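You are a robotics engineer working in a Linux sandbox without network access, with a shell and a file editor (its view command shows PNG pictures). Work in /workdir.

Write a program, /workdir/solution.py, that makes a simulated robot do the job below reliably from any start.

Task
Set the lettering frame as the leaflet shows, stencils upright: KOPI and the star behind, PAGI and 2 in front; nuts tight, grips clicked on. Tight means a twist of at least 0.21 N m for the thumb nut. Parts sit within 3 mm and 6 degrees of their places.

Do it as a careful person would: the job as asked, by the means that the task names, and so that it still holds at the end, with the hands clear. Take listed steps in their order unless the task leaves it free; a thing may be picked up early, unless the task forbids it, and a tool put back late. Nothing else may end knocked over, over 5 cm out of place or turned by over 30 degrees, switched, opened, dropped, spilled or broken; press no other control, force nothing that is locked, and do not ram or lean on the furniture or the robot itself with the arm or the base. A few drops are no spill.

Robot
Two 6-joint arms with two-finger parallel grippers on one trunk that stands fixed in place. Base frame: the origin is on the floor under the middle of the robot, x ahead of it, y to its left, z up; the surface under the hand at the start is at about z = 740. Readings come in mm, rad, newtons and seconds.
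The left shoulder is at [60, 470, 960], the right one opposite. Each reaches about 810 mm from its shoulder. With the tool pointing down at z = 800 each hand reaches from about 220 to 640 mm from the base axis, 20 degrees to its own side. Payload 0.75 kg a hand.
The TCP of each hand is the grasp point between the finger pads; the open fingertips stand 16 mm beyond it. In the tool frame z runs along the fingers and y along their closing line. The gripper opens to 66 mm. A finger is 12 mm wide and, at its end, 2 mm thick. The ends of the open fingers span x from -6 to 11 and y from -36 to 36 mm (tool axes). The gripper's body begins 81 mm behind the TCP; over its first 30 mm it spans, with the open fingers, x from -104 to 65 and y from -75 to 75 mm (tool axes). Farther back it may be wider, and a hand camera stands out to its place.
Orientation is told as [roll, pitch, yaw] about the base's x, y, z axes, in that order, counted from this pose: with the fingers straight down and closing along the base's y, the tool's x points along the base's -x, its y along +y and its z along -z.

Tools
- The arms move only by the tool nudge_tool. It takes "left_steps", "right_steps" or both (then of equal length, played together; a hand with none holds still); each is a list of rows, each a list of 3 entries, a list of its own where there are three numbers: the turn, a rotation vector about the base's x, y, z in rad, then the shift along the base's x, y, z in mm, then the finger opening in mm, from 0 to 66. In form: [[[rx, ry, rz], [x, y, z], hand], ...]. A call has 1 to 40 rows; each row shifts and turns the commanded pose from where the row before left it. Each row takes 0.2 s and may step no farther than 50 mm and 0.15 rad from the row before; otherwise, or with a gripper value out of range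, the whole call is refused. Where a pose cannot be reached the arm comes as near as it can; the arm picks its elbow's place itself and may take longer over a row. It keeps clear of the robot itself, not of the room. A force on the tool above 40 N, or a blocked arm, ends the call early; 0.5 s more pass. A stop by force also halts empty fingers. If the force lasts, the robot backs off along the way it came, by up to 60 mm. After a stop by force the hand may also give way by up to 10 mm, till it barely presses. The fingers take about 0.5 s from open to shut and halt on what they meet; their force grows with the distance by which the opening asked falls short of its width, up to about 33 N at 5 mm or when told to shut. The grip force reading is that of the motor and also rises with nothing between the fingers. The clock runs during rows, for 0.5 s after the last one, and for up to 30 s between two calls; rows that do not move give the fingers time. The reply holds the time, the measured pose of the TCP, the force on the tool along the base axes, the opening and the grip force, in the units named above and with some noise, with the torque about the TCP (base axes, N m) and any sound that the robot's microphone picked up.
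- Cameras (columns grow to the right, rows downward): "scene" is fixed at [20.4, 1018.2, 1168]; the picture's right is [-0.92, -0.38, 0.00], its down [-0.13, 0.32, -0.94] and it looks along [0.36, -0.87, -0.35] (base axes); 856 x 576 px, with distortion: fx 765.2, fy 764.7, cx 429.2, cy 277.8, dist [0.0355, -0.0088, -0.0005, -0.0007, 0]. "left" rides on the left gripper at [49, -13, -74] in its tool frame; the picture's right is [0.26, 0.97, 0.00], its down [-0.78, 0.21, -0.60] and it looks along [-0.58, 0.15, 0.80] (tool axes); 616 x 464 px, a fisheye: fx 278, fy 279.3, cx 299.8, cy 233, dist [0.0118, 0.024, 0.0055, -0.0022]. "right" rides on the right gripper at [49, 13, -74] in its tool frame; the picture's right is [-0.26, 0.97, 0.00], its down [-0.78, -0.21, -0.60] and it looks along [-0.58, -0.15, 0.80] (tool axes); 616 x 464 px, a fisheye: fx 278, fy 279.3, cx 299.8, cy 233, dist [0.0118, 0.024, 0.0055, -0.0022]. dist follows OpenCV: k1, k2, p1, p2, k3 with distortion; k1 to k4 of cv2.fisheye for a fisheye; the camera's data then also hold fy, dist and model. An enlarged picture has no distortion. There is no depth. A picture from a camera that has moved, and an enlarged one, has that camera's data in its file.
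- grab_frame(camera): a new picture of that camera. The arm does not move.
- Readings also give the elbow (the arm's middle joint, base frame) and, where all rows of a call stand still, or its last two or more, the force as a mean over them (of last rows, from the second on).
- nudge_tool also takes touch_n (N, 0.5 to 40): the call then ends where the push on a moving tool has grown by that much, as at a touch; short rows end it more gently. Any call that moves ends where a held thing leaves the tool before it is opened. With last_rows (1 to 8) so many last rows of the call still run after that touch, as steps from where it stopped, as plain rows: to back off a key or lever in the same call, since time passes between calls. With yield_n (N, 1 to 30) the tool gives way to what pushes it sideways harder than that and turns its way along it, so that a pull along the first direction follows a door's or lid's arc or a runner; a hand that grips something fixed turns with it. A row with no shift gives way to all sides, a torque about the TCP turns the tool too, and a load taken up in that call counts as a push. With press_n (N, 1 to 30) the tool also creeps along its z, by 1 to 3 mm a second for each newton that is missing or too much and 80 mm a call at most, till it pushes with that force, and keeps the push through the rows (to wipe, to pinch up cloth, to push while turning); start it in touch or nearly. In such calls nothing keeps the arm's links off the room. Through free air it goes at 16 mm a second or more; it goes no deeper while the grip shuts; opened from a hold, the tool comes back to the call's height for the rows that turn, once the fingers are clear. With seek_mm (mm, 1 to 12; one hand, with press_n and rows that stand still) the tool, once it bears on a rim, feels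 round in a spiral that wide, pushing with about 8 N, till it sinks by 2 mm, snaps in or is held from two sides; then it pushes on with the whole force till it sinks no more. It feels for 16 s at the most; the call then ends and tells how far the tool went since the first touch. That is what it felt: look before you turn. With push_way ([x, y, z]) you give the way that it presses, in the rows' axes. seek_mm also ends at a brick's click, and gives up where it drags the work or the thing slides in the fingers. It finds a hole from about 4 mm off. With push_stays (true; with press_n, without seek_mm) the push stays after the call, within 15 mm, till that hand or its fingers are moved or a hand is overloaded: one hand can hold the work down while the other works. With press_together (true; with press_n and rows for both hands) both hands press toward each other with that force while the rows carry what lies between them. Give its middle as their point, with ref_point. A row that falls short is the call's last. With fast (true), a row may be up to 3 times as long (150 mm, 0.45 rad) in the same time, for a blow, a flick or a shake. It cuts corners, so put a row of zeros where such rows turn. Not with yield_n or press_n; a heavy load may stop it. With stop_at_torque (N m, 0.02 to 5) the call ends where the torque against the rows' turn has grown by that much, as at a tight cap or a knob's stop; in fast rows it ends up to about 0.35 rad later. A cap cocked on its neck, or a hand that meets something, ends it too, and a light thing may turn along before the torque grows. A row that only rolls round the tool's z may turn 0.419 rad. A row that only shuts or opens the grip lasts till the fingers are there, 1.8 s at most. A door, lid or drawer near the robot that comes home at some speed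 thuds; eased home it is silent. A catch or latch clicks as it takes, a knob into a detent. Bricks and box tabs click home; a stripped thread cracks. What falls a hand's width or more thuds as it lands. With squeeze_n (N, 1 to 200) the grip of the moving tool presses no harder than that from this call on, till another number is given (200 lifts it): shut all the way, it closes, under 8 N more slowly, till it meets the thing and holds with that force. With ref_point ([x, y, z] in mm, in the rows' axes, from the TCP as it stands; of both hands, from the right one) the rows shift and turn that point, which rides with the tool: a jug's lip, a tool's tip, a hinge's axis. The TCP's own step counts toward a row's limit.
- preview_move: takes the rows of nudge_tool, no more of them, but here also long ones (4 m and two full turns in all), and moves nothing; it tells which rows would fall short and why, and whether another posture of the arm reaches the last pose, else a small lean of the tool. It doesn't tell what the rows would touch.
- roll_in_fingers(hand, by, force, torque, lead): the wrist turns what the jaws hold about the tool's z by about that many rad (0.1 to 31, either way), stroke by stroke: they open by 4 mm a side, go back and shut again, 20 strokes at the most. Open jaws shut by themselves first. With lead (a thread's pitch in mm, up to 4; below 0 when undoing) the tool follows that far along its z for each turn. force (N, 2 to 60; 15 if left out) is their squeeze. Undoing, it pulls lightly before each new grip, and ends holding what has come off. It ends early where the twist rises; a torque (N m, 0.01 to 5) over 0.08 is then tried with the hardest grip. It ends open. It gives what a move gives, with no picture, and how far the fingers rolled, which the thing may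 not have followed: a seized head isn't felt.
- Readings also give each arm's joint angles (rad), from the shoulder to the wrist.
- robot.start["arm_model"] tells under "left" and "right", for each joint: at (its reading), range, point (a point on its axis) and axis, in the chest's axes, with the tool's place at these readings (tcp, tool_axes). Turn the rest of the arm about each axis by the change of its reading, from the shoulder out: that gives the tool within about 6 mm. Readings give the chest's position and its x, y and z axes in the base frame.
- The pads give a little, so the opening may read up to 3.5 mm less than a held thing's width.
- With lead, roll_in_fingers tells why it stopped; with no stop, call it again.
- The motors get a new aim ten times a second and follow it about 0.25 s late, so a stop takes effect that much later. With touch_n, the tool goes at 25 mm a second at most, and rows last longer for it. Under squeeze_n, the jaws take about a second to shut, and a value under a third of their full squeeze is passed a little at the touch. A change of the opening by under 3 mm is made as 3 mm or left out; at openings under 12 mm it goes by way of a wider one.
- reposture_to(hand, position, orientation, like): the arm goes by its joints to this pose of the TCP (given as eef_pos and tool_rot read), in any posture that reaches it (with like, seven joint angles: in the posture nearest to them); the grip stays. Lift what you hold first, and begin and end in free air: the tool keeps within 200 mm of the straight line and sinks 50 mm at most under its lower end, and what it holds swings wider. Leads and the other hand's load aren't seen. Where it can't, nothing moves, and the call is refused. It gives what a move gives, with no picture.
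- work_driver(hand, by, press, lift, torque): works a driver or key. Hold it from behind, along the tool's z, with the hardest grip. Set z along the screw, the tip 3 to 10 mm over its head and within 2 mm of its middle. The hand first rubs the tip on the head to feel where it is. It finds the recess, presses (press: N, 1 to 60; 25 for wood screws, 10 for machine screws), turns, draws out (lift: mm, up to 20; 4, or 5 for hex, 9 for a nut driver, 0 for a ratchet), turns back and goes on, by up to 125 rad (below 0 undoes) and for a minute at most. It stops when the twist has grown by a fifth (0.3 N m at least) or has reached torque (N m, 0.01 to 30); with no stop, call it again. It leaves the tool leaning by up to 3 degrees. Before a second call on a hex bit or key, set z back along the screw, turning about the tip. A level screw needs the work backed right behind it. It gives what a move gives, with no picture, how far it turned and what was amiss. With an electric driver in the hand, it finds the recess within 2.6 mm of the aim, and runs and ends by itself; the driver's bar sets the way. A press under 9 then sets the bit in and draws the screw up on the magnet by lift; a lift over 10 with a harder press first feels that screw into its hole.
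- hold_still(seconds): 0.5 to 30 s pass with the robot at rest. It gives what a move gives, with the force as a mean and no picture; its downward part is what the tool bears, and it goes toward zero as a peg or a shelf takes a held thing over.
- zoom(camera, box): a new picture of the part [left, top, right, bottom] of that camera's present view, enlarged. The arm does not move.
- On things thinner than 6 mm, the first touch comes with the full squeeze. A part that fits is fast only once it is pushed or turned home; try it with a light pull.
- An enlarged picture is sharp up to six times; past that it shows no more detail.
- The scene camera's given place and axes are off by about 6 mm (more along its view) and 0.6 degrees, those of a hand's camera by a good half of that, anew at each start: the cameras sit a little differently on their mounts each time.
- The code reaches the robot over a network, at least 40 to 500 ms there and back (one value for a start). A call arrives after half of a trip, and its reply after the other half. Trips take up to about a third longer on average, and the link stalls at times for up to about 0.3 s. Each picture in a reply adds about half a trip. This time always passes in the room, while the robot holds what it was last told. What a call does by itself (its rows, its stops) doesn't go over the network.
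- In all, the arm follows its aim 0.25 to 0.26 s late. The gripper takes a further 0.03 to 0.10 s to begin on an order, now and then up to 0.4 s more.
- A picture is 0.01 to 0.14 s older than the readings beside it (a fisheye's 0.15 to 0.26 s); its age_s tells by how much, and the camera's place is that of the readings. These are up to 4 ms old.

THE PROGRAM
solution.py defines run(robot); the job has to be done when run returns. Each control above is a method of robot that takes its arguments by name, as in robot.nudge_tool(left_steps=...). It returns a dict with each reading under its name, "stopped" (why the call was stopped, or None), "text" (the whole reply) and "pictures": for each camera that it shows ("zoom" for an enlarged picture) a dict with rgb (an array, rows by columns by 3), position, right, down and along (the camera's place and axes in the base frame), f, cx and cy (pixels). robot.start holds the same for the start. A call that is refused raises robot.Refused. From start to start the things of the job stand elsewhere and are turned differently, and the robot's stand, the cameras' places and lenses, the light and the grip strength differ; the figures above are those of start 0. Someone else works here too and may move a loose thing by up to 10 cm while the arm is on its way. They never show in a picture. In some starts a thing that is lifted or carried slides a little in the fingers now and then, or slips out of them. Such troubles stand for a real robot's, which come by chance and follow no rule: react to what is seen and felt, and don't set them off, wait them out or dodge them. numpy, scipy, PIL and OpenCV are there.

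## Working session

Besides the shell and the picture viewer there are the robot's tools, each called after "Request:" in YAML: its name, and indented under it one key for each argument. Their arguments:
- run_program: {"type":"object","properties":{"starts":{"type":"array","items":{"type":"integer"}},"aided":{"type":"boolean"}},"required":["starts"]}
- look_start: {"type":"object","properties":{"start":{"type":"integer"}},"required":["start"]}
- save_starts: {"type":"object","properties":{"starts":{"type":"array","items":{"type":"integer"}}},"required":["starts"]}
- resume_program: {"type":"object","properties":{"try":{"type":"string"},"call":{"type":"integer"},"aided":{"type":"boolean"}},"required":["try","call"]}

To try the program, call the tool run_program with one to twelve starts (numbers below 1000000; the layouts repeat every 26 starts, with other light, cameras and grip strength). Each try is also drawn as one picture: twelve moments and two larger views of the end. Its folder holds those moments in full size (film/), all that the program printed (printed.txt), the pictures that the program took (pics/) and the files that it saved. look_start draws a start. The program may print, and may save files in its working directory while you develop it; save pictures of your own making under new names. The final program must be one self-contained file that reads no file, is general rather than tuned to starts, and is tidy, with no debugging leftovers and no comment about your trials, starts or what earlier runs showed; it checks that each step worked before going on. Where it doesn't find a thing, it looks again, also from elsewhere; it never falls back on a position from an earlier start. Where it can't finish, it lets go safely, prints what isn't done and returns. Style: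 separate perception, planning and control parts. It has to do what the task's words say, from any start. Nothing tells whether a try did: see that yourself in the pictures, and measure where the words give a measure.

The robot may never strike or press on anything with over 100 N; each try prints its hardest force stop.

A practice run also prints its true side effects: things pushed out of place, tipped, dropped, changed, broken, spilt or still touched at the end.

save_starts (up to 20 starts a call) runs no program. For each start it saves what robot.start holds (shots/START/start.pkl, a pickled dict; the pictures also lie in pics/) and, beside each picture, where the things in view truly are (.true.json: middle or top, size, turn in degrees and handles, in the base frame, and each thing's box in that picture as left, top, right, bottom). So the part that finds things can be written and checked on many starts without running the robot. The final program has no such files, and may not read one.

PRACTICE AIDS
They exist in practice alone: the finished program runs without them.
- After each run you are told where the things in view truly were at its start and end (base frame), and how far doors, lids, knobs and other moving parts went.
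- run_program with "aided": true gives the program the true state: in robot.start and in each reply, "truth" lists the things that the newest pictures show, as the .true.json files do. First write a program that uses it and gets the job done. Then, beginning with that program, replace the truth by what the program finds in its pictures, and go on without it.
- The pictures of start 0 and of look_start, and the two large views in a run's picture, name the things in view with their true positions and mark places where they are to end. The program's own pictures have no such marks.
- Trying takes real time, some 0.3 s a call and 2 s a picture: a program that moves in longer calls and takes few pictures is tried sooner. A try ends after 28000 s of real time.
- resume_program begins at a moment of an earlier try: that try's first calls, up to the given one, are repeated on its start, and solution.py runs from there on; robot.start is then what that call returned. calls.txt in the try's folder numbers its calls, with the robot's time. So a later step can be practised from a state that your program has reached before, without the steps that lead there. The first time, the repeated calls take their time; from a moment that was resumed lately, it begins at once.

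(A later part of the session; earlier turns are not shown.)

```bash
cd /workdir; wc -l src/*; cat dev/mk.sh; cat src/a_geometry.py src/b_models.py
```

```text
   204 src/a_geometry.py
   180 src/b_models.py
   267 src/c_track.py
   128 src/d_calibration.py
   298 src/d_find.py
   171 src/d_sight.py
    96 src/e_kinematics.py
   154 src/f_room.py
   302 src/g_plan.py
   230 src/h_arm.py
   213 src/i_work.py
   156 src/i_work2.py
   235 src/i_work3.py
   296 src/j_job.py
     7 src/z_dev.py
  2937 total
cd /workdir; cat src/*.py dev/tail.py $1 > solution.py; python3 -c "exec(open(\"solution.py\").read())"
"""Sets the lettering frame: ten stencils, the clamp plate, four thumb nuts, two lifting grips.

The file has five parts: geometry, part models, perception, planning, control and, last, the job.
Lengths are in mm, angles in rad; poses are 4 x 4 matrices in the robot's base frame.
"""
import contextlib
import copy
import functools
import itertools

import cv2
import numpy as np
from scipy import ndimage
from scipy.linalg import block_diag
from scipy.optimize import linear_sum_assignment
from scipy.spatial import ConvexHull
from scipy.spatial.transform import Rotation

# =====================================================================================
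# Geometry
# =====================================================================================

X, Y, Z = np.eye(3)
DEG = np.pi / 180


def unit(v):
    v = np.asarray(v, float)
    return v / (np.linalg.norm(v, axis=-1, keepdims=True) + 1e-12)


def norm(v):
    return float(np.linalg.norm(v))


def wrap(angle, period=2 * np.pi):
    return (angle + period / 2) % period - period / 2


def turn(vector):
    """Rotation matrix of a rotation vector."""
    return cv2.Rodrigues(np.asarray(vector, float).copy())[0]


def turn_vector(matrix):
    return Rotation.from_matrix(matrix).as_rotvec()


def pose(position=(0, 0, 0), rotation=None):
    T = np.eye(4)
    T[:3, 3] = position
    if rotation is not None:
        T[:3, :3] = rotation
    return T


def flat_pose(x, y, z, yaw=0.0):
    return pose((x, y, z), turn(Z * yaw))


def inverse(T):
    return pose(-T[:3, :3].T @ T[:3, 3], T[:3, :3].T)


def apply(T, points):
    return np.asarray(points, float) @ T[:3, :3].T + T[:3, 3]


def moved(T, step):
    """T shifted by step[:3] and turned about its own origin by step[3:], both along base axes."""
    step = np.asarray(step, float)
    return pose(T[:3, 3] + step[:3], turn(step[3:]) @ T[:3, :3] if len(step) > 3 else T[:3, :3])


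def gap(A, B):
    """The step that takes pose B to pose A."""
    return np.r_[A[:3, 3] - B[:3, 3], turn_vector(A[:3, :3] @ B[:3, :3].T)]


def swung(T, centre, vector):
    """T turned about a point."""
    R = turn(vector)
    return pose(centre + R @ (T[:3, 3] - centre), R @ T[:3, :3])


def yaw_of(T):
    return float(np.arctan2(T[1, 0] - T[0, 1], T[0, 0] + T[1, 1]))


def tilt_of(T):
    return float(np.arccos(np.clip(T[2, 2], -1, 1)))


def heading(angle):
    return np.array([np.cos(angle), np.sin(angle), 0.0])


def spread(shift, angle):
    """Information matrix of a pose whose shift and turn have these standard deviations."""
    return np.diag(1 / np.r_[np.ones(3) * shift, np.ones(3) * angle] ** 2)


class Solid:
    """A convex polyhedron with one paint on top and another on its steep faces."""

    def __init__(self, points, paint, side=None):
        hull = ConvexHull(np.asarray(points, float))
        _, first, face_of = np.unique(np.round(hull.equations, 4) + 0.0, axis=0,
                                      return_index=True, return_inverse=True)
        face_of = face_of.ravel()
        self.planes = hull.equations[first]
        self.corners = hull.points[hull.vertices]
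        self.paints = np.where(self.planes[:, 2] > 0.5, paint, paint if side is None else side)
        self.edges = []
        for i, (triangle, neighbours) in enumerate(zip(hull.simplices, hull.neighbors)):
            for k, j in enumerate(neighbours):
                if i < j and face_of[i] != face_of[j]:
                    a, b = hull.points[np.delete(triangle, k)]
                    self.edges.append((a, b, face_of[i], face_of[j]))


class Shape:
    """Convex solids in one frame, with points strewn along their edges, at most so many on each."""

    def __init__(self, solids, spacing=3.0, most=200):
        self.solids = solids
        self.corners = np.vstack([s.corners for s in solids])
        self.middle = (self.corners.min(0) + self.corners.max(0)) / 2
        self.radius = np.linalg.norm(self.corners - self.middle, axis=1).max()
        rows = []
        for s in solids:
            for a, b, f, g in s.edges:
                length = norm(b - a)
                if length < 1.9:
                    continue
                count = int(np.clip(round(length / (spacing if length < 320 else 3 * spacing)), 1, most))
                for t in (np.arange(count) + 0.5) / count:
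                    rows.append(np.r_[a + t * (b - a), (b - a) / length, s.planes[f, :3],
                                      s.planes[g, :3], s.paints[f], s.paints[g]])
        rows = np.array(rows)
        self.points, self.tangents = rows[:, 0:3], rows[:, 3:6]
        self.normals = rows[:, 6:12].reshape(-1, 2, 3)
        self.paints = rows[:, 12:].astype(int)

    def cast(self, origin, rays):
        """Distance and paint of the first face that each ray meets (shape axes)."""
        depth, paint = np.full(len(rays), np.inf), np.zeros(len(rays), int)
        for s in self.solids:
            middle = (s.corners.min(0) + s.corners.max(0)) / 2 - origin
            radius2 = ((s.corners - origin - middle) ** 2).sum(1).max()
            near = np.flatnonzero(middle @ middle - np.maximum(rays @ middle, 0) ** 2 <= radius2)
            if not len(near):
                continue
            slope = rays[near] @ s.planes[:, :3].T
            slope[slope == 0] = 1e-9
            t = -(s.planes[:, :3] @ origin + s.planes[:, 3]) / slope
            entry = np.where(slope < 0, t, -np.inf)
            face = entry.argmax(1)
            first = entry[np.arange(len(near)), face]
            hit = (first < np.where(slope > 0, t, np.inf).min(1)) & (first > 0) & (first < depth[near])
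            depth[near[hit]], paint[near[hit]] = first[hit], s.paints[face[hit]]
        return depth, paint


def box(xs, ys, zs, paint, side=None, bevel=0.0):
    """A cuboid; the bevel takes off its upper edges."""
    (x0, x1), (y0, y1), (z0, z1) = sorted(xs), sorted(ys), sorted(zs)
    bx, by = np.ones(2) * bevel
    points = list(itertools.product((x0, x1), (y0, y1), (z0, z1 - max(bx, by))))
    points += list(itertools.product((x0 + bx, x1 - bx), (y0 + by, y1 - by), (z1,)))
    return Solid(np.unique(points, axis=0), paint, side)


def lathe(profile, paint, side=None, centre=(0, 0), facets=16):
    """A faceted solid of revolution about z; the profile lists (radius to the corners, height)."""
    angles = (np.arange(facets) + 0.5) * 2 * np.pi / facets
    return Solid([(centre[0] + r * np.cos(a), centre[1] + r * np.sin(a), z)
                  for r, z in profile for a in angles], paint, side)


class Body:
    """A shape at a pose."""

    def __init__(self, shape, T, name=""):
        self.shape, self.T, self.name = shape, T, name

    @property
    def at(self):
        return self.T[:3, 3]


def cast(bodies, origin, rays):
    """Distance, paint and body index of what each ray meets first."""
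    depth = np.full(len(rays), np.inf)
    paint, owner = np.zeros(len(rays), int), np.full(len(rays), -1)
    for index, body in enumerate(bodies):
        middle = apply(body.T, body.shape.middle) - origin
        near = np.flatnonzero(middle @ middle - np.maximum(rays @ middle, 0) ** 2 <= body.shape.radius ** 2)
        if len(near):
            d, p = body.shape.cast(apply(inverse(body.T), origin), rays[near] @ body.T[:3, :3])
            closer = d < depth[near]
            chosen = near[closer]
            depth[chosen], paint[chosen], owner[chosen] = d[closer], p[closer], index
    return depth, paint, owner


# =====================================================================================
# Part models
# =====================================================================================

UNKNOWN, BOARD, TABLE, METAL, GREY, GREY_SIDE, BLUE, WOOD, RED, BLACK, FINGER, BORE = range(12)
# How each paint looks under white light: log brightness, log red / blue, log red / green.
LOOKS = np.array([[np.nan] * 3, [4.75, 0.34, 0.12], [4.45, -0.05, -0.12], [4.95, 0, 0], [5.2, 0.05, 0.01],
                  [4.75, 0.05, 0.01], [3.75, -0.88, -0.42], [4.55, 0.55, 0.3], [4.3, 1.15, 1.05],
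                  [3.85, -0.02, -0.01], [3.65, 0, 0], [3.1, -0.02, -0.01]])

TABLE_Z, BOARD_Z = 740.0, 752.0
FRAME_TOP, LEDGE, EAR_TOP = 13.0, 6.0, 10.5           # above the board
STUD_X, STUD_Y, STUD_TOP = 66.0, 132.0, 44.5
PIN_Y, PIN_TOP = 172.0, 22.5
ROW_X, PITCH = 39.0, 44.45
PLATE_Z = 27.0                                        # the plate's middle when it lies on the stencils
NUT_START, NUT_Z = 47.3, 40.0                         # a nut's middle at the thread's start, and on the plate
LEAD, FLAT = 1.25, np.pi / 4                          # the thread's pitch; the turn from one flat of a nut to the next
KNOB_Z = EAR_TOP + 20
BOARD_X, BOARD_Y = (-195.0, 135.0), (-450.0, 450.0)   # in the frame's axes
TABLE_EDGE = -235.0


def frame_shape():
    """Origin under the frame's middle; x points from the FRONT label to the back row."""
    solids = []
    for s in (1, -1):
        solids += [box((-90, 90), (s * 109.5, s * 150), (0, FRAME_TOP), METAL, UNKNOWN, 2),
                   box((s * 65.5, s * 90), (-113, 113), (0, FRAME_TOP), METAL, UNKNOWN, 2),
                   box((-20, 20), (s * 149, s * 190), (0, EAR_TOP), METAL, UNKNOWN, 0.6),
                   box((s * 60, s * 66), (-110, 110), (0, LEDGE), METAL, UNKNOWN),
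                   lathe([(4, EAR_TOP), (4, PIN_TOP - 3), (2, PIN_TOP)], UNKNOWN, centre=(0, s * PIN_Y), facets=8)]
        solids += [lathe([(4.2, FRAME_TOP), (4.2, STUD_TOP)], UNKNOWN, centre=(t * STUD_X, s * STUD_Y), facets=8)
                   for t in (1, -1)]
        solids += [box((-66, 66), (s * y - 1.5, s * y + 1.5), (0, FRAME_TOP), METAL, UNKNOWN, (0, 1.4))
                   for y in (PITCH / 2, PITCH * 1.5)]
    solids += [box((-12.5, 12.5), (-113, 113), (0, FRAME_TOP), METAL, UNKNOWN, 2),
               box((-18, 18), (-110, 110), (0, LEDGE), METAL, UNKNOWN),
               box((-85, -71), (-45, 45), (FRAME_TOP, FRAME_TOP + 0.2), RED)]
    return Shape(solids, 5.0)


def bench_shape():
    """The board and the table under it, in the frame's axes."""
    return Shape([box(BOARD_X, BOARD_Y, (TABLE_Z - BOARD_Z, 0), BOARD),
                  box((TABLE_EDGE, 330), (-800, 700), (-40, TABLE_Z - BOARD_Z), TABLE, UNKNOWN)], 4.0)


def stencil_shape():
    """Origin at the middle; x points to the top of the letter."""
    solids = [box((-21.6, 21.6), (-15.6, 15.6), (-8, -4.7), BLUE)]
    for s in (1, -1):
        solids += [box((s * 21.5, s * 26), (-20, 20), (-6, 8), GREY, GREY_SIDE),
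                   box((-26, 26), (s * 15.5, s * 20), (-6, 8), GREY, GREY_SIDE)]
    return Shape(solids, 4.0)


def plate_shape():
    """Origin at the middle; the axes are the frame's when the plate is on."""
    solids = [box((-16.5, 16.5), (-107, 107), (-4.3, 5), WOOD)]
    for s in (1, -1):
        solids += [box((-90, 90), (s * 106, s * 150), (-4.3, 5), WOOD),
                   box((s * 61.5, s * 90), (-107, 107), (-4.3, 5), WOOD)]
        solids += [lathe([(5.7, 4), (5.7, 5.1)], BORE, centre=(t * STUD_X, s * STUD_Y), facets=8) for t in (1, -1)]
    return Shape(solids, 5.0)


def nut_shape():
    """Origin at the middle, hub down; flats face x and y."""
    return Shape([lathe([(14.85, -2.6), (14.85, 8)], BLACK, facets=8), lathe([(9, -8), (9, -2)], BLACK),
                  lathe([(4.7, -8.1), (4.7, 8.1)], BORE, facets=12)], 2.0)


def knob_shape():
    """A lifting grip: origin at the middle, socket down."""
    return Shape([lathe([(11, -20), (11, -7.5)], RED),
                  lathe([(11, -8), (14, 4), (14, 15), (10, 20)], RED)], 3.0)


SIGNS = "KOPI*AG2R7"
# The stencils' floors from above, in cells of 1.5 mm, in the order of SIGNS.
SIGN_PICTURES = """
................... ................... ................... ................... ...................
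..+++++....+++++... ................... ..+++++++++++...... ........+++........ ...................
.######+..######+.. ....+++++++++++.... .+############+.... .......+###+....... ...................
.######+..######... ...#############... .###############+.. .......+###+....... ...................
.######+.+######... ..###############.. .################.. .......#####....... .........+.........
.######+.######+... .+#######+#######+. .+######++#######+. .......#####....... ........+#+........
.######+.######.... .+######...######+. .#######...######+. .......#####....... ........+#+........
.######++#####+.... .+######...######+. .#######...#######. .......#####....... ........###........
.######+######+.... .+######...######+. .#######...#######. .......#####....... .......+###+.......
.#############..... .+######...######+. .#######...######+. .......#####....... .......#####.......
.############+..... .#######...#######. .#######+++######+. .......#####....... ++###############++
.############+..... .#######...#######. .################+. .......#####....... .+###############+.
.#############..... .#######...#######. .###############+.. .......#####....... ...+###########+...
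.#############..... .#######...#######. .##############+... .......#####....... ....+#########+....
.#############+.... .#######...#######. .########+++++..... .......#####....... .....+#######+.....
.######++######.... .+######...######+. .#######........... .......#####....... .....+#######+.....
.######+.######.... .+######...######+. .#######........... .......#####....... .....#########.....
.######+.######+... .+######...######+. .#######........... .......#####....... ....+####+####+....
.######+.+######... .+######...######+. .+######........... .......#####....... ....+##+...+##+....
.######+..######... .+#######+#######+. .+######........... .......#####....... ....++.......++....
.+#####+..+#####+.. ..###############.. .+######........... .......#####....... ....+.........+....
.++++++...+#####+.. ...#############... .+++++++........... .......+###+....... ...................
.+++++++...#####+.. ....+++++++++++.... ..++++++........... .......+###+....... ...................
................... ................... ................... ........+++........ ...................
................... ................... ................... ................... ...................

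................... ................... ................... ................... ...................
.....+++++++++..... ......+++++........ .......++++........ ..+++++++++++...... ..+++++++++++++++..
....###########.... ...++#########+.... ....+#########+.... .+#############+... ..###############+.
....###########.... ..+#############... ...#############... .###############+.. ..###############+.
....###########.... ..##############+.. ..+##############.. .################+. ..###############+.
....###########.... .+######+++######.. ..#######+#######+. .#######+++######+. ..++++++++#######+.
...+#####+#####+... .#######...######+. .+######...######+. .#######...######+. ..........#######..
...+#####+#####+... .#######...######+. .+######...######+. .#######...######+. .........#######+..
...+#####.#####+... .#######...+#####+. .+######...######+. .#######...######+. ........+#######...
...######.######... .#######........... .+######...######+. .#######+++######+. ........#######+...
...######.######... .#######..+++++++.. .....++...+######.. .###############+.. .......+######+....
...######.######... .#######.########+. .........+######+.. .##############+... .......#######.....
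...#####+.+#####... .#######.########+. .........#######... .##############+... ......#######+.....
..+#####+.+#####+.. .#######.+#######+. ........#######.... .#######++#######.. ......#######......
..+#####+.+#####+.. .#######..+######+. ......+#######..... .#######..+######+. .....#######+......
..+#####...#####+.. .#######...######+. .....+#######...... .#######..+######+. .....#######.......
..+######+######+.. .#######...######+. ....+######+....... .#######..+######+. ....+######+.......
..###############.. .#######...######+. ...+######+........ .+######..+######+. ....#######........
..###############.. .+######...######+. ..+######+......... .+######..+######+. ...+#######........
..###############.. .+######++#######+. ..#######++++###+.. .+######..+######+. ...+######+........
..#####+...+#####.. ..++++++++#######+. ..###############+. .+######..+#####++. ...+++###+.........
..+++++.....+++++.. ...+++++++##+++#++. ..+++++++++######+. ..++++++..+####+++. ....++++++.........
..+++++.....+++++.. ....+++####+...#++. ..+++++++++++###+.. ..++++++..+####++.. ...+++++++.........
................... ................... ................... ................... ...................
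................... ................... ................... ................... ..#................
"""
GLYPHS = dict(zip(SIGNS, (np.array([[".+#".index(mark) / 2 for mark in line.split()[k]] for line in block.splitlines()])
                          for block in SIGN_PICTURES.strip().split("\n\n") for k in range(5))))

# Cross-sections of a finger: z, then its corners in x and y. The pad lies in the plane y = 0.
FINGER_LAYERS = [(16, [(-1.6, 0.1), (8.4, 0.1), (8.1, 2), (-1.6, 2)]),
                 (-20, [(-14.4, 3.5), (13, 2), (15.5, 17.5), (-19, 17)]),
                 (-40, [(-30, 2), (25, 2), (25, 25), (-30, 25)]),
                 (-78, [(-28, 3), (20, 3), (20, 27), (-28, 27)])]


def finger_shape(s, layers):
    """The finger on the tool's side s of y."""
    rings = [[(x, s * y, z) for x, y in corners] for z, corners in layers]
    return Shape([Solid(a + b, FINGER) for a, b in zip(rings, rings[1:])], 0.6, 17)


FRAME, BENCH, STENCIL, PLATE, NUT, KNOB = (frame_shape(), bench_shape(), stencil_shape(), plate_shape(),
                                           nut_shape(), knob_shape())
STUD = Shape([lathe([(4.1, PLATE_Z + 7), (4.1, STUD_TOP - 1.1), (3, STUD_TOP)], METAL, facets=12)], 1.0)
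PIN = Shape([lathe([(4.1, EAR_TOP + 1), (4.1, PIN_TOP - 3), (2, PIN_TOP)], METAL, facets=12)], 1.0)
FLAT_FRAME = Shape([solid for solid in FRAME.solids if solid.corners[:, 2].max() < PIN_TOP], 200)
STENCIL_WALLS = Shape(STENCIL.solids[1:])
FINGERTIPS = {s: finger_shape(s, FINGER_LAYERS[:2]) for s in (1, -1)}
FINGER_ROOTS = {s: finger_shape(s, FINGER_LAYERS[1:]) for s in (1, -1)}
PALM = Shape([box((-45, 30), (-80, 80), (-110, -72), FINGER)], 20.0)


def hand_bodies(tool, opening):
    """What a hand's camera sees of the hand; the two fingertips come first."""
    return [Body(shapes[s], tool @ pose((0, s * opening / 2, 0)))
            for shapes in (FINGERTIPS, FINGER_ROOTS) for s in (1, -1)] + [Body(PALM, tool)]


# The rest of the hand, in the tool's axes: rail and motor, camera, and the bracket opposite it.
HAND_BLOCKS = [box((-30, 30), (-75, 75), (-115, -78), FINGER), box((-36, 36), (-45, 45), (-230, -110), FINGER),
               box((25, 65), (-36, 36), (-125, -81), FINGER), box((-104, -25), (-30, 30), (-140, -90), FINGER)]
# The slats that the plate lies on at first, in its axes.
SLATS = Shape([box((-90, 90), (s * 105, s * 150), (-13, -4), UNKNOWN) for s in (1, -1)], 200)
# The end of the board where the stencils lie at first, in the frame's axes.
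STENCILS_PLACE = Shape([box(BOARD_X, (BOARD_Y[0], -235), (0, 5), UNKNOWN)], 200)
# Room that is kept free: the robot's stand, and in the frame's axes the leaflet and the table's right end.
STAND = Shape([box((0, 182), (-620, 620), (770, 836), UNKNOWN)], 200)
SURROUNDS = Shape([Solid([(x, y, z) for y in (-350, 350) for x, z in ((148, -12), (300, 250), (450, 250), (450, -12))],
                         UNKNOWN), box((-150, 200), (-800, -480), (-12, 60), UNKNOWN)], 200)
```

```bash
cd /workdir; cat src/i_work.py src/i_work2.py
```

```text
# =====================================================================================
# Control: looking
# =====================================================================================

ROWS = {ROW_X: "KOPI*", -ROW_X: "PAGI2"}
STOCK = {STENCIL: list("".join(ROWS.values()) + "R7"), PLATE: ["plate"], KNOB: ["grip"] * 2, NUT: ["nut"] * 4}
# What each hand looks at in a survey, in the bench's axes: the frame from so far and this way, then the bench.
FRAME_LOOKS = {"left": [((0, 0), 230, (0.5, -0.3, -1)), ((-30, 60), 170, (0.8, -0.8, -1))],
               "right": [((-40, -60), 250, (0.4, 0.5, -1)), ((-50, -120), 170, (0.8, 0.8, -1))]}
BENCH_LOOKS = {"left": [(-170, -20), (-170, 130), (-170, 290), (-10, 320)],
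               "right": [(-170, -110), (-150, -270), (-150, -390), (-30, -330), (80, -270), (80, -390)]}
SURVEY_SHIFTS = ((0, 0), (45, 45), (30, -45))


class Observer:
    """The robot's two hands at the bench, moving about to keep the scene up to date."""

    def __init__(self, robot):
        self.link, start = Link(robot), robot.start
        chains = {side: Kinematics(start["arm_model"][side], np.array(start["chest position"])) for side in HANDS}
        mounts = {side: inverse(self.link.pose(side)) @ View(start["pictures"][side]).told for side in HANDS}
        self.calibration, self.scene = Calibration(chains, mounts), Scene()
        self.sight = Sight(self.calibration, self.scene)
        self.arms = {side: Arm(self.link, self.calibration, side) for side in HANDS}
        self.last_seen = {}      # by name: where a part that is missing from the scene should be looked for
        self.busy = self.arms["left"]

    def reach(self, arm):
        return Reach(self.calibration, arm.side)

    @property
    def reaches(self):
        return [self.reach(arm) for arm in self.arms.values()]

    def on_frame(self, place):
        return self.scene.frame.T @ place

    def miss(self, part, place):
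        """How far a part is from a place on the frame, in the frame's axes."""
        return gap(inverse(self.scene.frame.T) @ part.T, place)

    def ground(self):
        """A function that gives the height of what loose parts may lie on."""
        with self.scene.without(*self.scene.loose):
            heights = height_map(self.scene.bodies)
        heights = cv2.morphologyEx(heights, cv2.MORPH_OPEN, np.ones((3, 3)))
        top = BOARD_Z + (FRAME_TOP if not self.scene.fitted else PLATE_Z + 5)
        return lambda points: np.minimum(heights[map_cells(points)], top)

    def travel(self, arm, tool, opening=None, headroom=14):
        """Takes a hand, and what it holds, to a pose over everything on the way; the other hand makes room."""
        for other in self.arms.values():
            if other is not arm:
                self.park(other)
        self.busy = arm
        self.glide(arm, tool, opening, headroom)

    def glide(self, arm, tool, opening, headroom):
        points = np.vstack(hand_skin(max(arm.asked, arm.opening, opening or 0)))
        if arm.load:
            points = np.r_[points, apply(inverse(arm.grip), PART_SKINS[arm.load.shape])]
        if arm.follow(route(arm.chain, Room(self.scene), arm.tool, tool, points, headroom), opening):
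            raise Trouble("the hand was stopped on its way")

    def park(self, arm):
        home = self.calibration.stance @ pose((300, arm.chain.shoulder[1] * 0.9, 960), tool_axes(0))
        if norm(arm.tool[:3, 3] - home[:3, 3]) > 40:
            self.glide(arm, home, OPEN, 40)

    def picture(self, arm):
        """A new view from a hand's camera, placed against the bench."""
        view = self.sight.view(self.link.picture(arm.side), arm.side, arm.opening, arm.load, arm.grip)
        if not arm.load and arm.opening > 45:
            self.sight.fit_mount(view)
        if arm.side in self.sight.calibrated:
            self.sight.localise(view)
        else:
            self.sight.find_frame(view)
        logview(self,view) #DEV
        return view

    def close_up(self, arm, view, points):
        """An enlarged view of these points, from where a view was just taken."""
        return self.sight.enlarged(self.link.zoom(arm.side, view.project(points)), view)

    def look(self, arm, point, distance, direction=-Z, yaw=None, headroom=14):
        """A list with a view of a point; empty if this hand can't get one."""
        mount = self.calibration.mount(arm.side)
        tool = lookout(self.reach(arm), Room(self.scene), mount, point, distance, direction, yaw)
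        if tool is None:
            return []
        self.travel(arm, tool, OPEN, headroom)
        return [self.picture(arm)]

    def look_at(self, point, distance, slant=0.0, headroom=14):
        """The same from whichever hand is handy; the slant tips the view away from that hand's shoulder."""
        for arm in sorted(self.arms.values(), key=lambda arm: norm(arm.chain.shoulder - point) - 120 * (arm is self.busy)):
            views = self.look(arm, point, distance, slant * unit((point - arm.chain.shoulder) * (1, 1, 0)) - Z, None, headroom)
            if views:
                return views
        return []

    def inspect(self, place, distance=120):
        """Views of a place on the frame, which may have slid since it was last seen."""
        for shift, angle, farther in ((2, 0.7, 0), (8, 3, 60), (25, 8, 130)):
            self.calibration.loosen_frame(shift, angle * DEG)
            views = self.look_at(self.on_frame(place)[:3, 3], distance + farther, 0.9, 14 + shift)
            if views and views[0].placed:
                return views
        for offset in (0 * Y, 80 * Y, -80 * Y):
            if any(map(self.sight.follow_frame, self.look_at(self.scene.frame.at + offset, 330, 0.5, 60))):
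                return self.look_at(self.on_frame(place)[:3, 3], distance, 0.9, 30)
        raise Trouble("the frame is not where it was")

    def find_frame(self):
        """Finds the frame in the first picture of the left hand, or else from elsewhere."""
        start = self.link.robot.start
        views = [self.sight.view(start["pictures"][side], side, start[side + "_opening"]) for side in HANDS]
        for view in views:
            self.sight.fit_mount(view)
        self.sight.find_frame(views[0])
        for x, y in ((500, 160), (460, 20), (540, 300), (580, 100)):
            if not self.sight.calibrated:
                self.look(self.arms["left"], np.array([x, y, BOARD_Z]), 300, (0.5, 0, -1), None, 100)
        if not self.sight.calibrated:
            raise Trouble("the frame was not found")
        self.scene.kept_free = [Body(STAND, self.calibration.stance), Body(SURROUNDS, self.scene.bench.T)]

    def survey(self, shift=(0, 0)):
        """Looks over the whole bench."""
        views = []
        for side, arm in self.arms.items():
            for place, distance, direction in FRAME_LOOKS[side]:
                views += self.look(arm, apply(self.scene.frame.T, (*np.add(place, shift), 8)), distance, direction, None, 50)
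            for place in BENCH_LOOKS[side]:
                views += self.look(arm, apply(self.scene.bench.T, (*np.add(place, shift), 8)), 200, -Z, 0, 50)
        self.scene.kept_free[0].T = self.calibration.stance
        views = [view for view in views if view.side in self.sight.calibrated]
        for view in views:
            self.sight.localise(view, learn=False)
        self.take_stock(views)

    def refit(self, part, views, firm=True):
        """Fits a part to new views; True if they show it there. If firm, its height and tilt are trusted."""
        probe = Body(part.shape, part.T)
        tilt = 0.7 * DEG if firm and abs(part.T[2, 2]) > 0.995 else 4 * DEG
        with self.scene.without(part):
            merit = refit(probe, views, self.scene, spread((2.5, 2.5, 0.7 if firm else 2.5), (tilt, tilt, 5 * DEG)))
        part.merit=merit #DEV
        if merit > 0.5:
            part.T = probe.T
        return merit > 0.5

    def lose(self, part):
        self.last_seen[part.name] = part.at
        self.scene.fitted.pop(part, None)
        if part in self.scene.parts:
            self.scene.parts.remove(part)

    def missing(self, shape):
        names = list(STOCK[shape])
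        for part in self.scene.parts + [arm.load for arm in self.arms.values() if arm.load]:
            if part.name in names:
                names.remove(part.name)
        return names

    def take_stock(self, views):
        """Drops the loose parts that the views show to be gone, and adds those that the scene lacks."""
        scene = self.scene
        for part in scene.loose:
            near = [view for view in nearest_views(views, part.at, scene, 3) if norm(view.at - part.at) < 280]
            if sum(len(Outline(view, part, scene.bodies)) for view in near) > 25 and not self.refit(part, near):
                say('  gone',part.name,part.at,round(part.merit,2)) #DEV
                self.lose(part)
        ground = self.ground()
        for shape in STOCK:
            names = self.missing(shape)
            if not names:
                continue
            found = (find_plate(views, scene, ground) if shape is PLATE
                     else find_parts(shape, len(names), views, scene, ground))
            if shape is STENCIL and found:
                name_stencils(found, names, views, scene)
            for part in found:
                part.name = part.name or names[0]
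            say('  found',[(p.name,p.at.round().astype(int).tolist(),int(tilt_of(p.T)/DEG)) for p in found],'of',names) #DEV

    def find(self, name):
        """The loose parts of this name; where one has been lost, the hands look for it first."""
        def known():
            return [part for part in self.scene.loose if part.name == name]

        def lost():
            return any(name in self.missing(shape) for shape in STOCK)

        if lost() and name in self.last_seen:
            views, centre = [], self.last_seen.pop(name) * (1, 1, 0) + Z * (BOARD_Z + 8)
            for offset in (0 * X, -70 * X + 50 * Y, -70 * X - 50 * Y, 60 * X - 60 * Y, 60 * X + 60 * Y):
                views += self.look_at(centre + offset, 190, 0, 30)
                if len(views) > 1:
                    self.take_stock(views)
                if not lost():
                    break
            if lost():
                self.survey()
        for shift in SURVEY_SHIFTS:
            if not known():
                self.survey(shift)
        if not known():
            raise Trouble(f"no part '{name}' was found")
        return known()


# =====================================================================================
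# Control: picking and placing
# =====================================================================================

class Handler(Observer):
    """Moves parts from place to place."""

    def __init__(self, robot):
        super().__init__(robot)
        self.shunned = []        # the hops whose picks have failed in the present step

    def move(self, arm, tools, **options):
        if arm.follow(tools, **options):
            raise Trouble("the hand was stopped")

    def steady(self, arm, tool, *tolerances):
        if arm.settle(tool, *tolerances):
            raise Trouble("the hand was stopped")

    def plan(self, parts, goals, turns=(0,)):
        """The first hop of the cheapest way for one of the parts to a goal. One that lies on the frame comes first."""
        astray = [part for part in parts if (np.abs(self.miss(part, np.eye(4))[:2]) < (95, 190)).all()]
        for spots in (24, 90):
            hops = []
            for part in sorted(astray or parts, key=lambda part: norm(part.at - goals[0][0][:3, 3])):
                with self.scene.without(part):
                    hop = Planner(part, Room(self.scene), self.reaches).plan(goals, turns, self.shunned, spots)
                if hop:
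                    hops.append(hop)
                    if hop.cost < HOP_COST + 1.5:
                        break
            if hops:
                return min(hops, key=lambda hop: hop.cost)
        raise Trouble("no grip reaches")

    def confirm(self, part, view):
        """Fits a part that is about to be picked up to a close view."""
        before=part.T.copy() #DEV
        seen = self.refit(part, [view])
        say('  seen',round(part.merit,2),gap(part.T,before)[:3],'view',len(VLOG)-1) #DEV
        if not seen:
            self.lose(part)
            raise Trouble("the part is not where it was")
        reading = part.shape is STENCIL and other_reading(part, view)
        if reading:
            for other in self.scene.loose:
                if other.name == reading[0] != part.name:
                    self.lose(other)
            part.name, part.T = reading[0], part.T @ flat_pose(0, 0, 0, reading[1])
            raise Trouble("the stencil was misread")

    def pick(self, hop):
        arm, part, skew = self.arms[hop.side], hop.part, flat_pose(0, 0, 0, hop.skew)
        opening = min(hop.width + SKEW_ROOM * abs(hop.skew) + FINGER_ROOM + 5, OPEN)
        part.T = hop.pick @ inverse(skew @ hop.grip)
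        way_up = unit(Z - hop.pick[2, 1] * hop.pick[:3, 1])
        say('pick',part.name,part.at,hop.side,hop.width,angs(hop.pick),'skew',round(hop.skew/DEG),'cost',round(hop.cost,1),'last',hop.last,'t',self.link.readings['time']) #DEV
        self.travel(arm, moved(hop.pick, 36 * way_up), opening)
        self.confirm(part, self.picture(arm))
        tool = part.T @ skew @ hop.grip
        self.steady(arm, moved(tool, 16 * way_up), 2.0, 5.0, 2 * DEG)
        self.steady(arm, tool, 1.3, 1.7, 1.5 * DEG)
        miss=gap(arm.tool,tool) #DEV
        arm.fingers(0)
        say('  miss',miss[:3],'opening',arm.opening,'grip force',self.link.readings[arm.side+'_finger_force']) #DEV
        if not -4.5 < arm.opening - hop.width < 3:
            arm.fingers(opening)
            arm.follow([moved(tool, 36 * way_up)])
            self.lose(part)
            raise Trouble("the fingers did not close on the part")
        arm.load, arm.width, arm.source = part, hop.width, arm.tool
        arm.grip = centred(inverse(part.T @ skew) @ arm.tool, hop.grip)
        self.scene.parts.remove(part)
        self.move(arm, [moved(tool, 25 * Z)], speed=20)

    def check_grip(self, arm):
        """Looks at how the part sits in the fingers, and at the frame."""
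        view = self.picture(arm)
        if view.contrary:
            raise Trouble("the frame is not where it was")
        before=arm.grip #DEV
        arm.grip, merit = self.sight.fit_grip(view, arm.load, arm.grip)
        d=gap(inverse(arm.grip),inverse(before));say('  grip',round(merit,2),d[:3],d[3:]/DEG,'view',len(VLOG)-1,view.placed,round(view.share,2),view.count,view.step[:3]) #DEV

    def release(self, arm, rise=35):
        part = arm.load
        part.T, arm.load = arm.tool @ inverse(arm.grip), None
        self.scene.parts.append(part)
        arm.fingers(min(arm.width + FINGER_ROOM - 1, OPEN))
        arm.follow([moved(arm.tool, rise * Z)], speed=20)

    def place(self, arm, target):
        """Sets the part down at the pose that the function target gives."""
        part = arm.load
        self.travel(arm, moved(target() @ arm.grip, 22 * Z))
        self.check_grip(arm)
        self.steady(arm, moved(target() @ arm.grip, 10 * Z), 0.9, 3.0, 1.0 * DEG)
        miss=gap(arm.tool,moved(target() @ arm.grip, 10 * Z)) #DEV
        self.move(arm, [moved(target() @ arm.grip, -2 * Z)], speed=5, free=False)
        m=gap(arm.tool,target()@arm.grip);say('  place',target()[:3,3],angs(arm.tool),'hover miss',miss[:3],'end miss',m[:3],arm.force) #DEV
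        self.release(arm)
        part.T = target()

    def lay(self, hop):
        """Ends a hop on the board, and looks how the part lies there."""
        arm = self.arms[hop.side]
        self.place(arm, lambda: hop.rest)
        if not self.refit(hop.part, [self.picture(arm)], firm=False):
            self.lose(hop.part)
            raise Trouble("the part did not stay where it was put")
        say('  lies',round(hop.part.merit,2),gap(hop.part.T,hop.rest)[:3]) #DEV

    def bring(self, parts, goals, turns=(0,)):
        """Moves one of the parts on till a hand holds it in a grip that reaches a goal; returns that last hop."""
        for _ in range(5):
            hop = self.plan(parts, goals, turns)
            self.shunned.append(hop)
            self.pick(hop)
            self.shunned.pop()
            if hop.last:
                return hop
            self.lay(hop)
            parts = [hop.part]
        raise Trouble("the part got no nearer to its place")

    def reach_for(self, tools, opening, onward=np.eye(4)):
        """Takes a hand to the easiest of these poses at the frame; returns the arm and its pose."""
        choice = easiest(self.reaches, Room(self.scene), tools, opening, onward)
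        if choice is None:
            raise Trouble("no hand reaches there")
        arm, place = self.arms[choice[0]], inverse(self.scene.frame.T) @ choice[1]
        self.travel(arm, moved(choice[1], 30 * Z), max(opening, NUT_OPENING))
        if self.picture(arm).contrary:
            raise Trouble("the frame is not where it was")
        arm.fingers(opening)
        self.steady(arm, moved(self.on_frame(place), 15 * Z), 1.5, 4.0, 2 * DEG)
        self.steady(arm, self.on_frame(place), 1.3, 1.7, 1.5 * DEG)
        return arm, self.on_frame(place)

    def recover(self):
        """Brings the hands back to a known state after a trouble: empty and off the bench."""
        for arm in self.arms.values():
            if arm.load and arm.opening < arm.width - 8:
                arm.load.T = arm.tool @ inverse(arm.grip)
                self.lose(arm.load)
                arm.load = None
            elif not arm.load and arm.asked == 0 and arm.opening > 8:
                arm.fingers(min(arm.opening + FINGER_ROOM + 2, OPEN))
            if arm.tool[2, 3] < BOARD_Z + 70:
                arm.follow([moved(arm.tool, 20 * Z)], speed=10)
            if arm.load:
                self.travel(arm, moved(arm.source, 20 * Z))
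                arm.follow([moved(arm.source, Z)], speed=6, free=False)
                self.release(arm)
```

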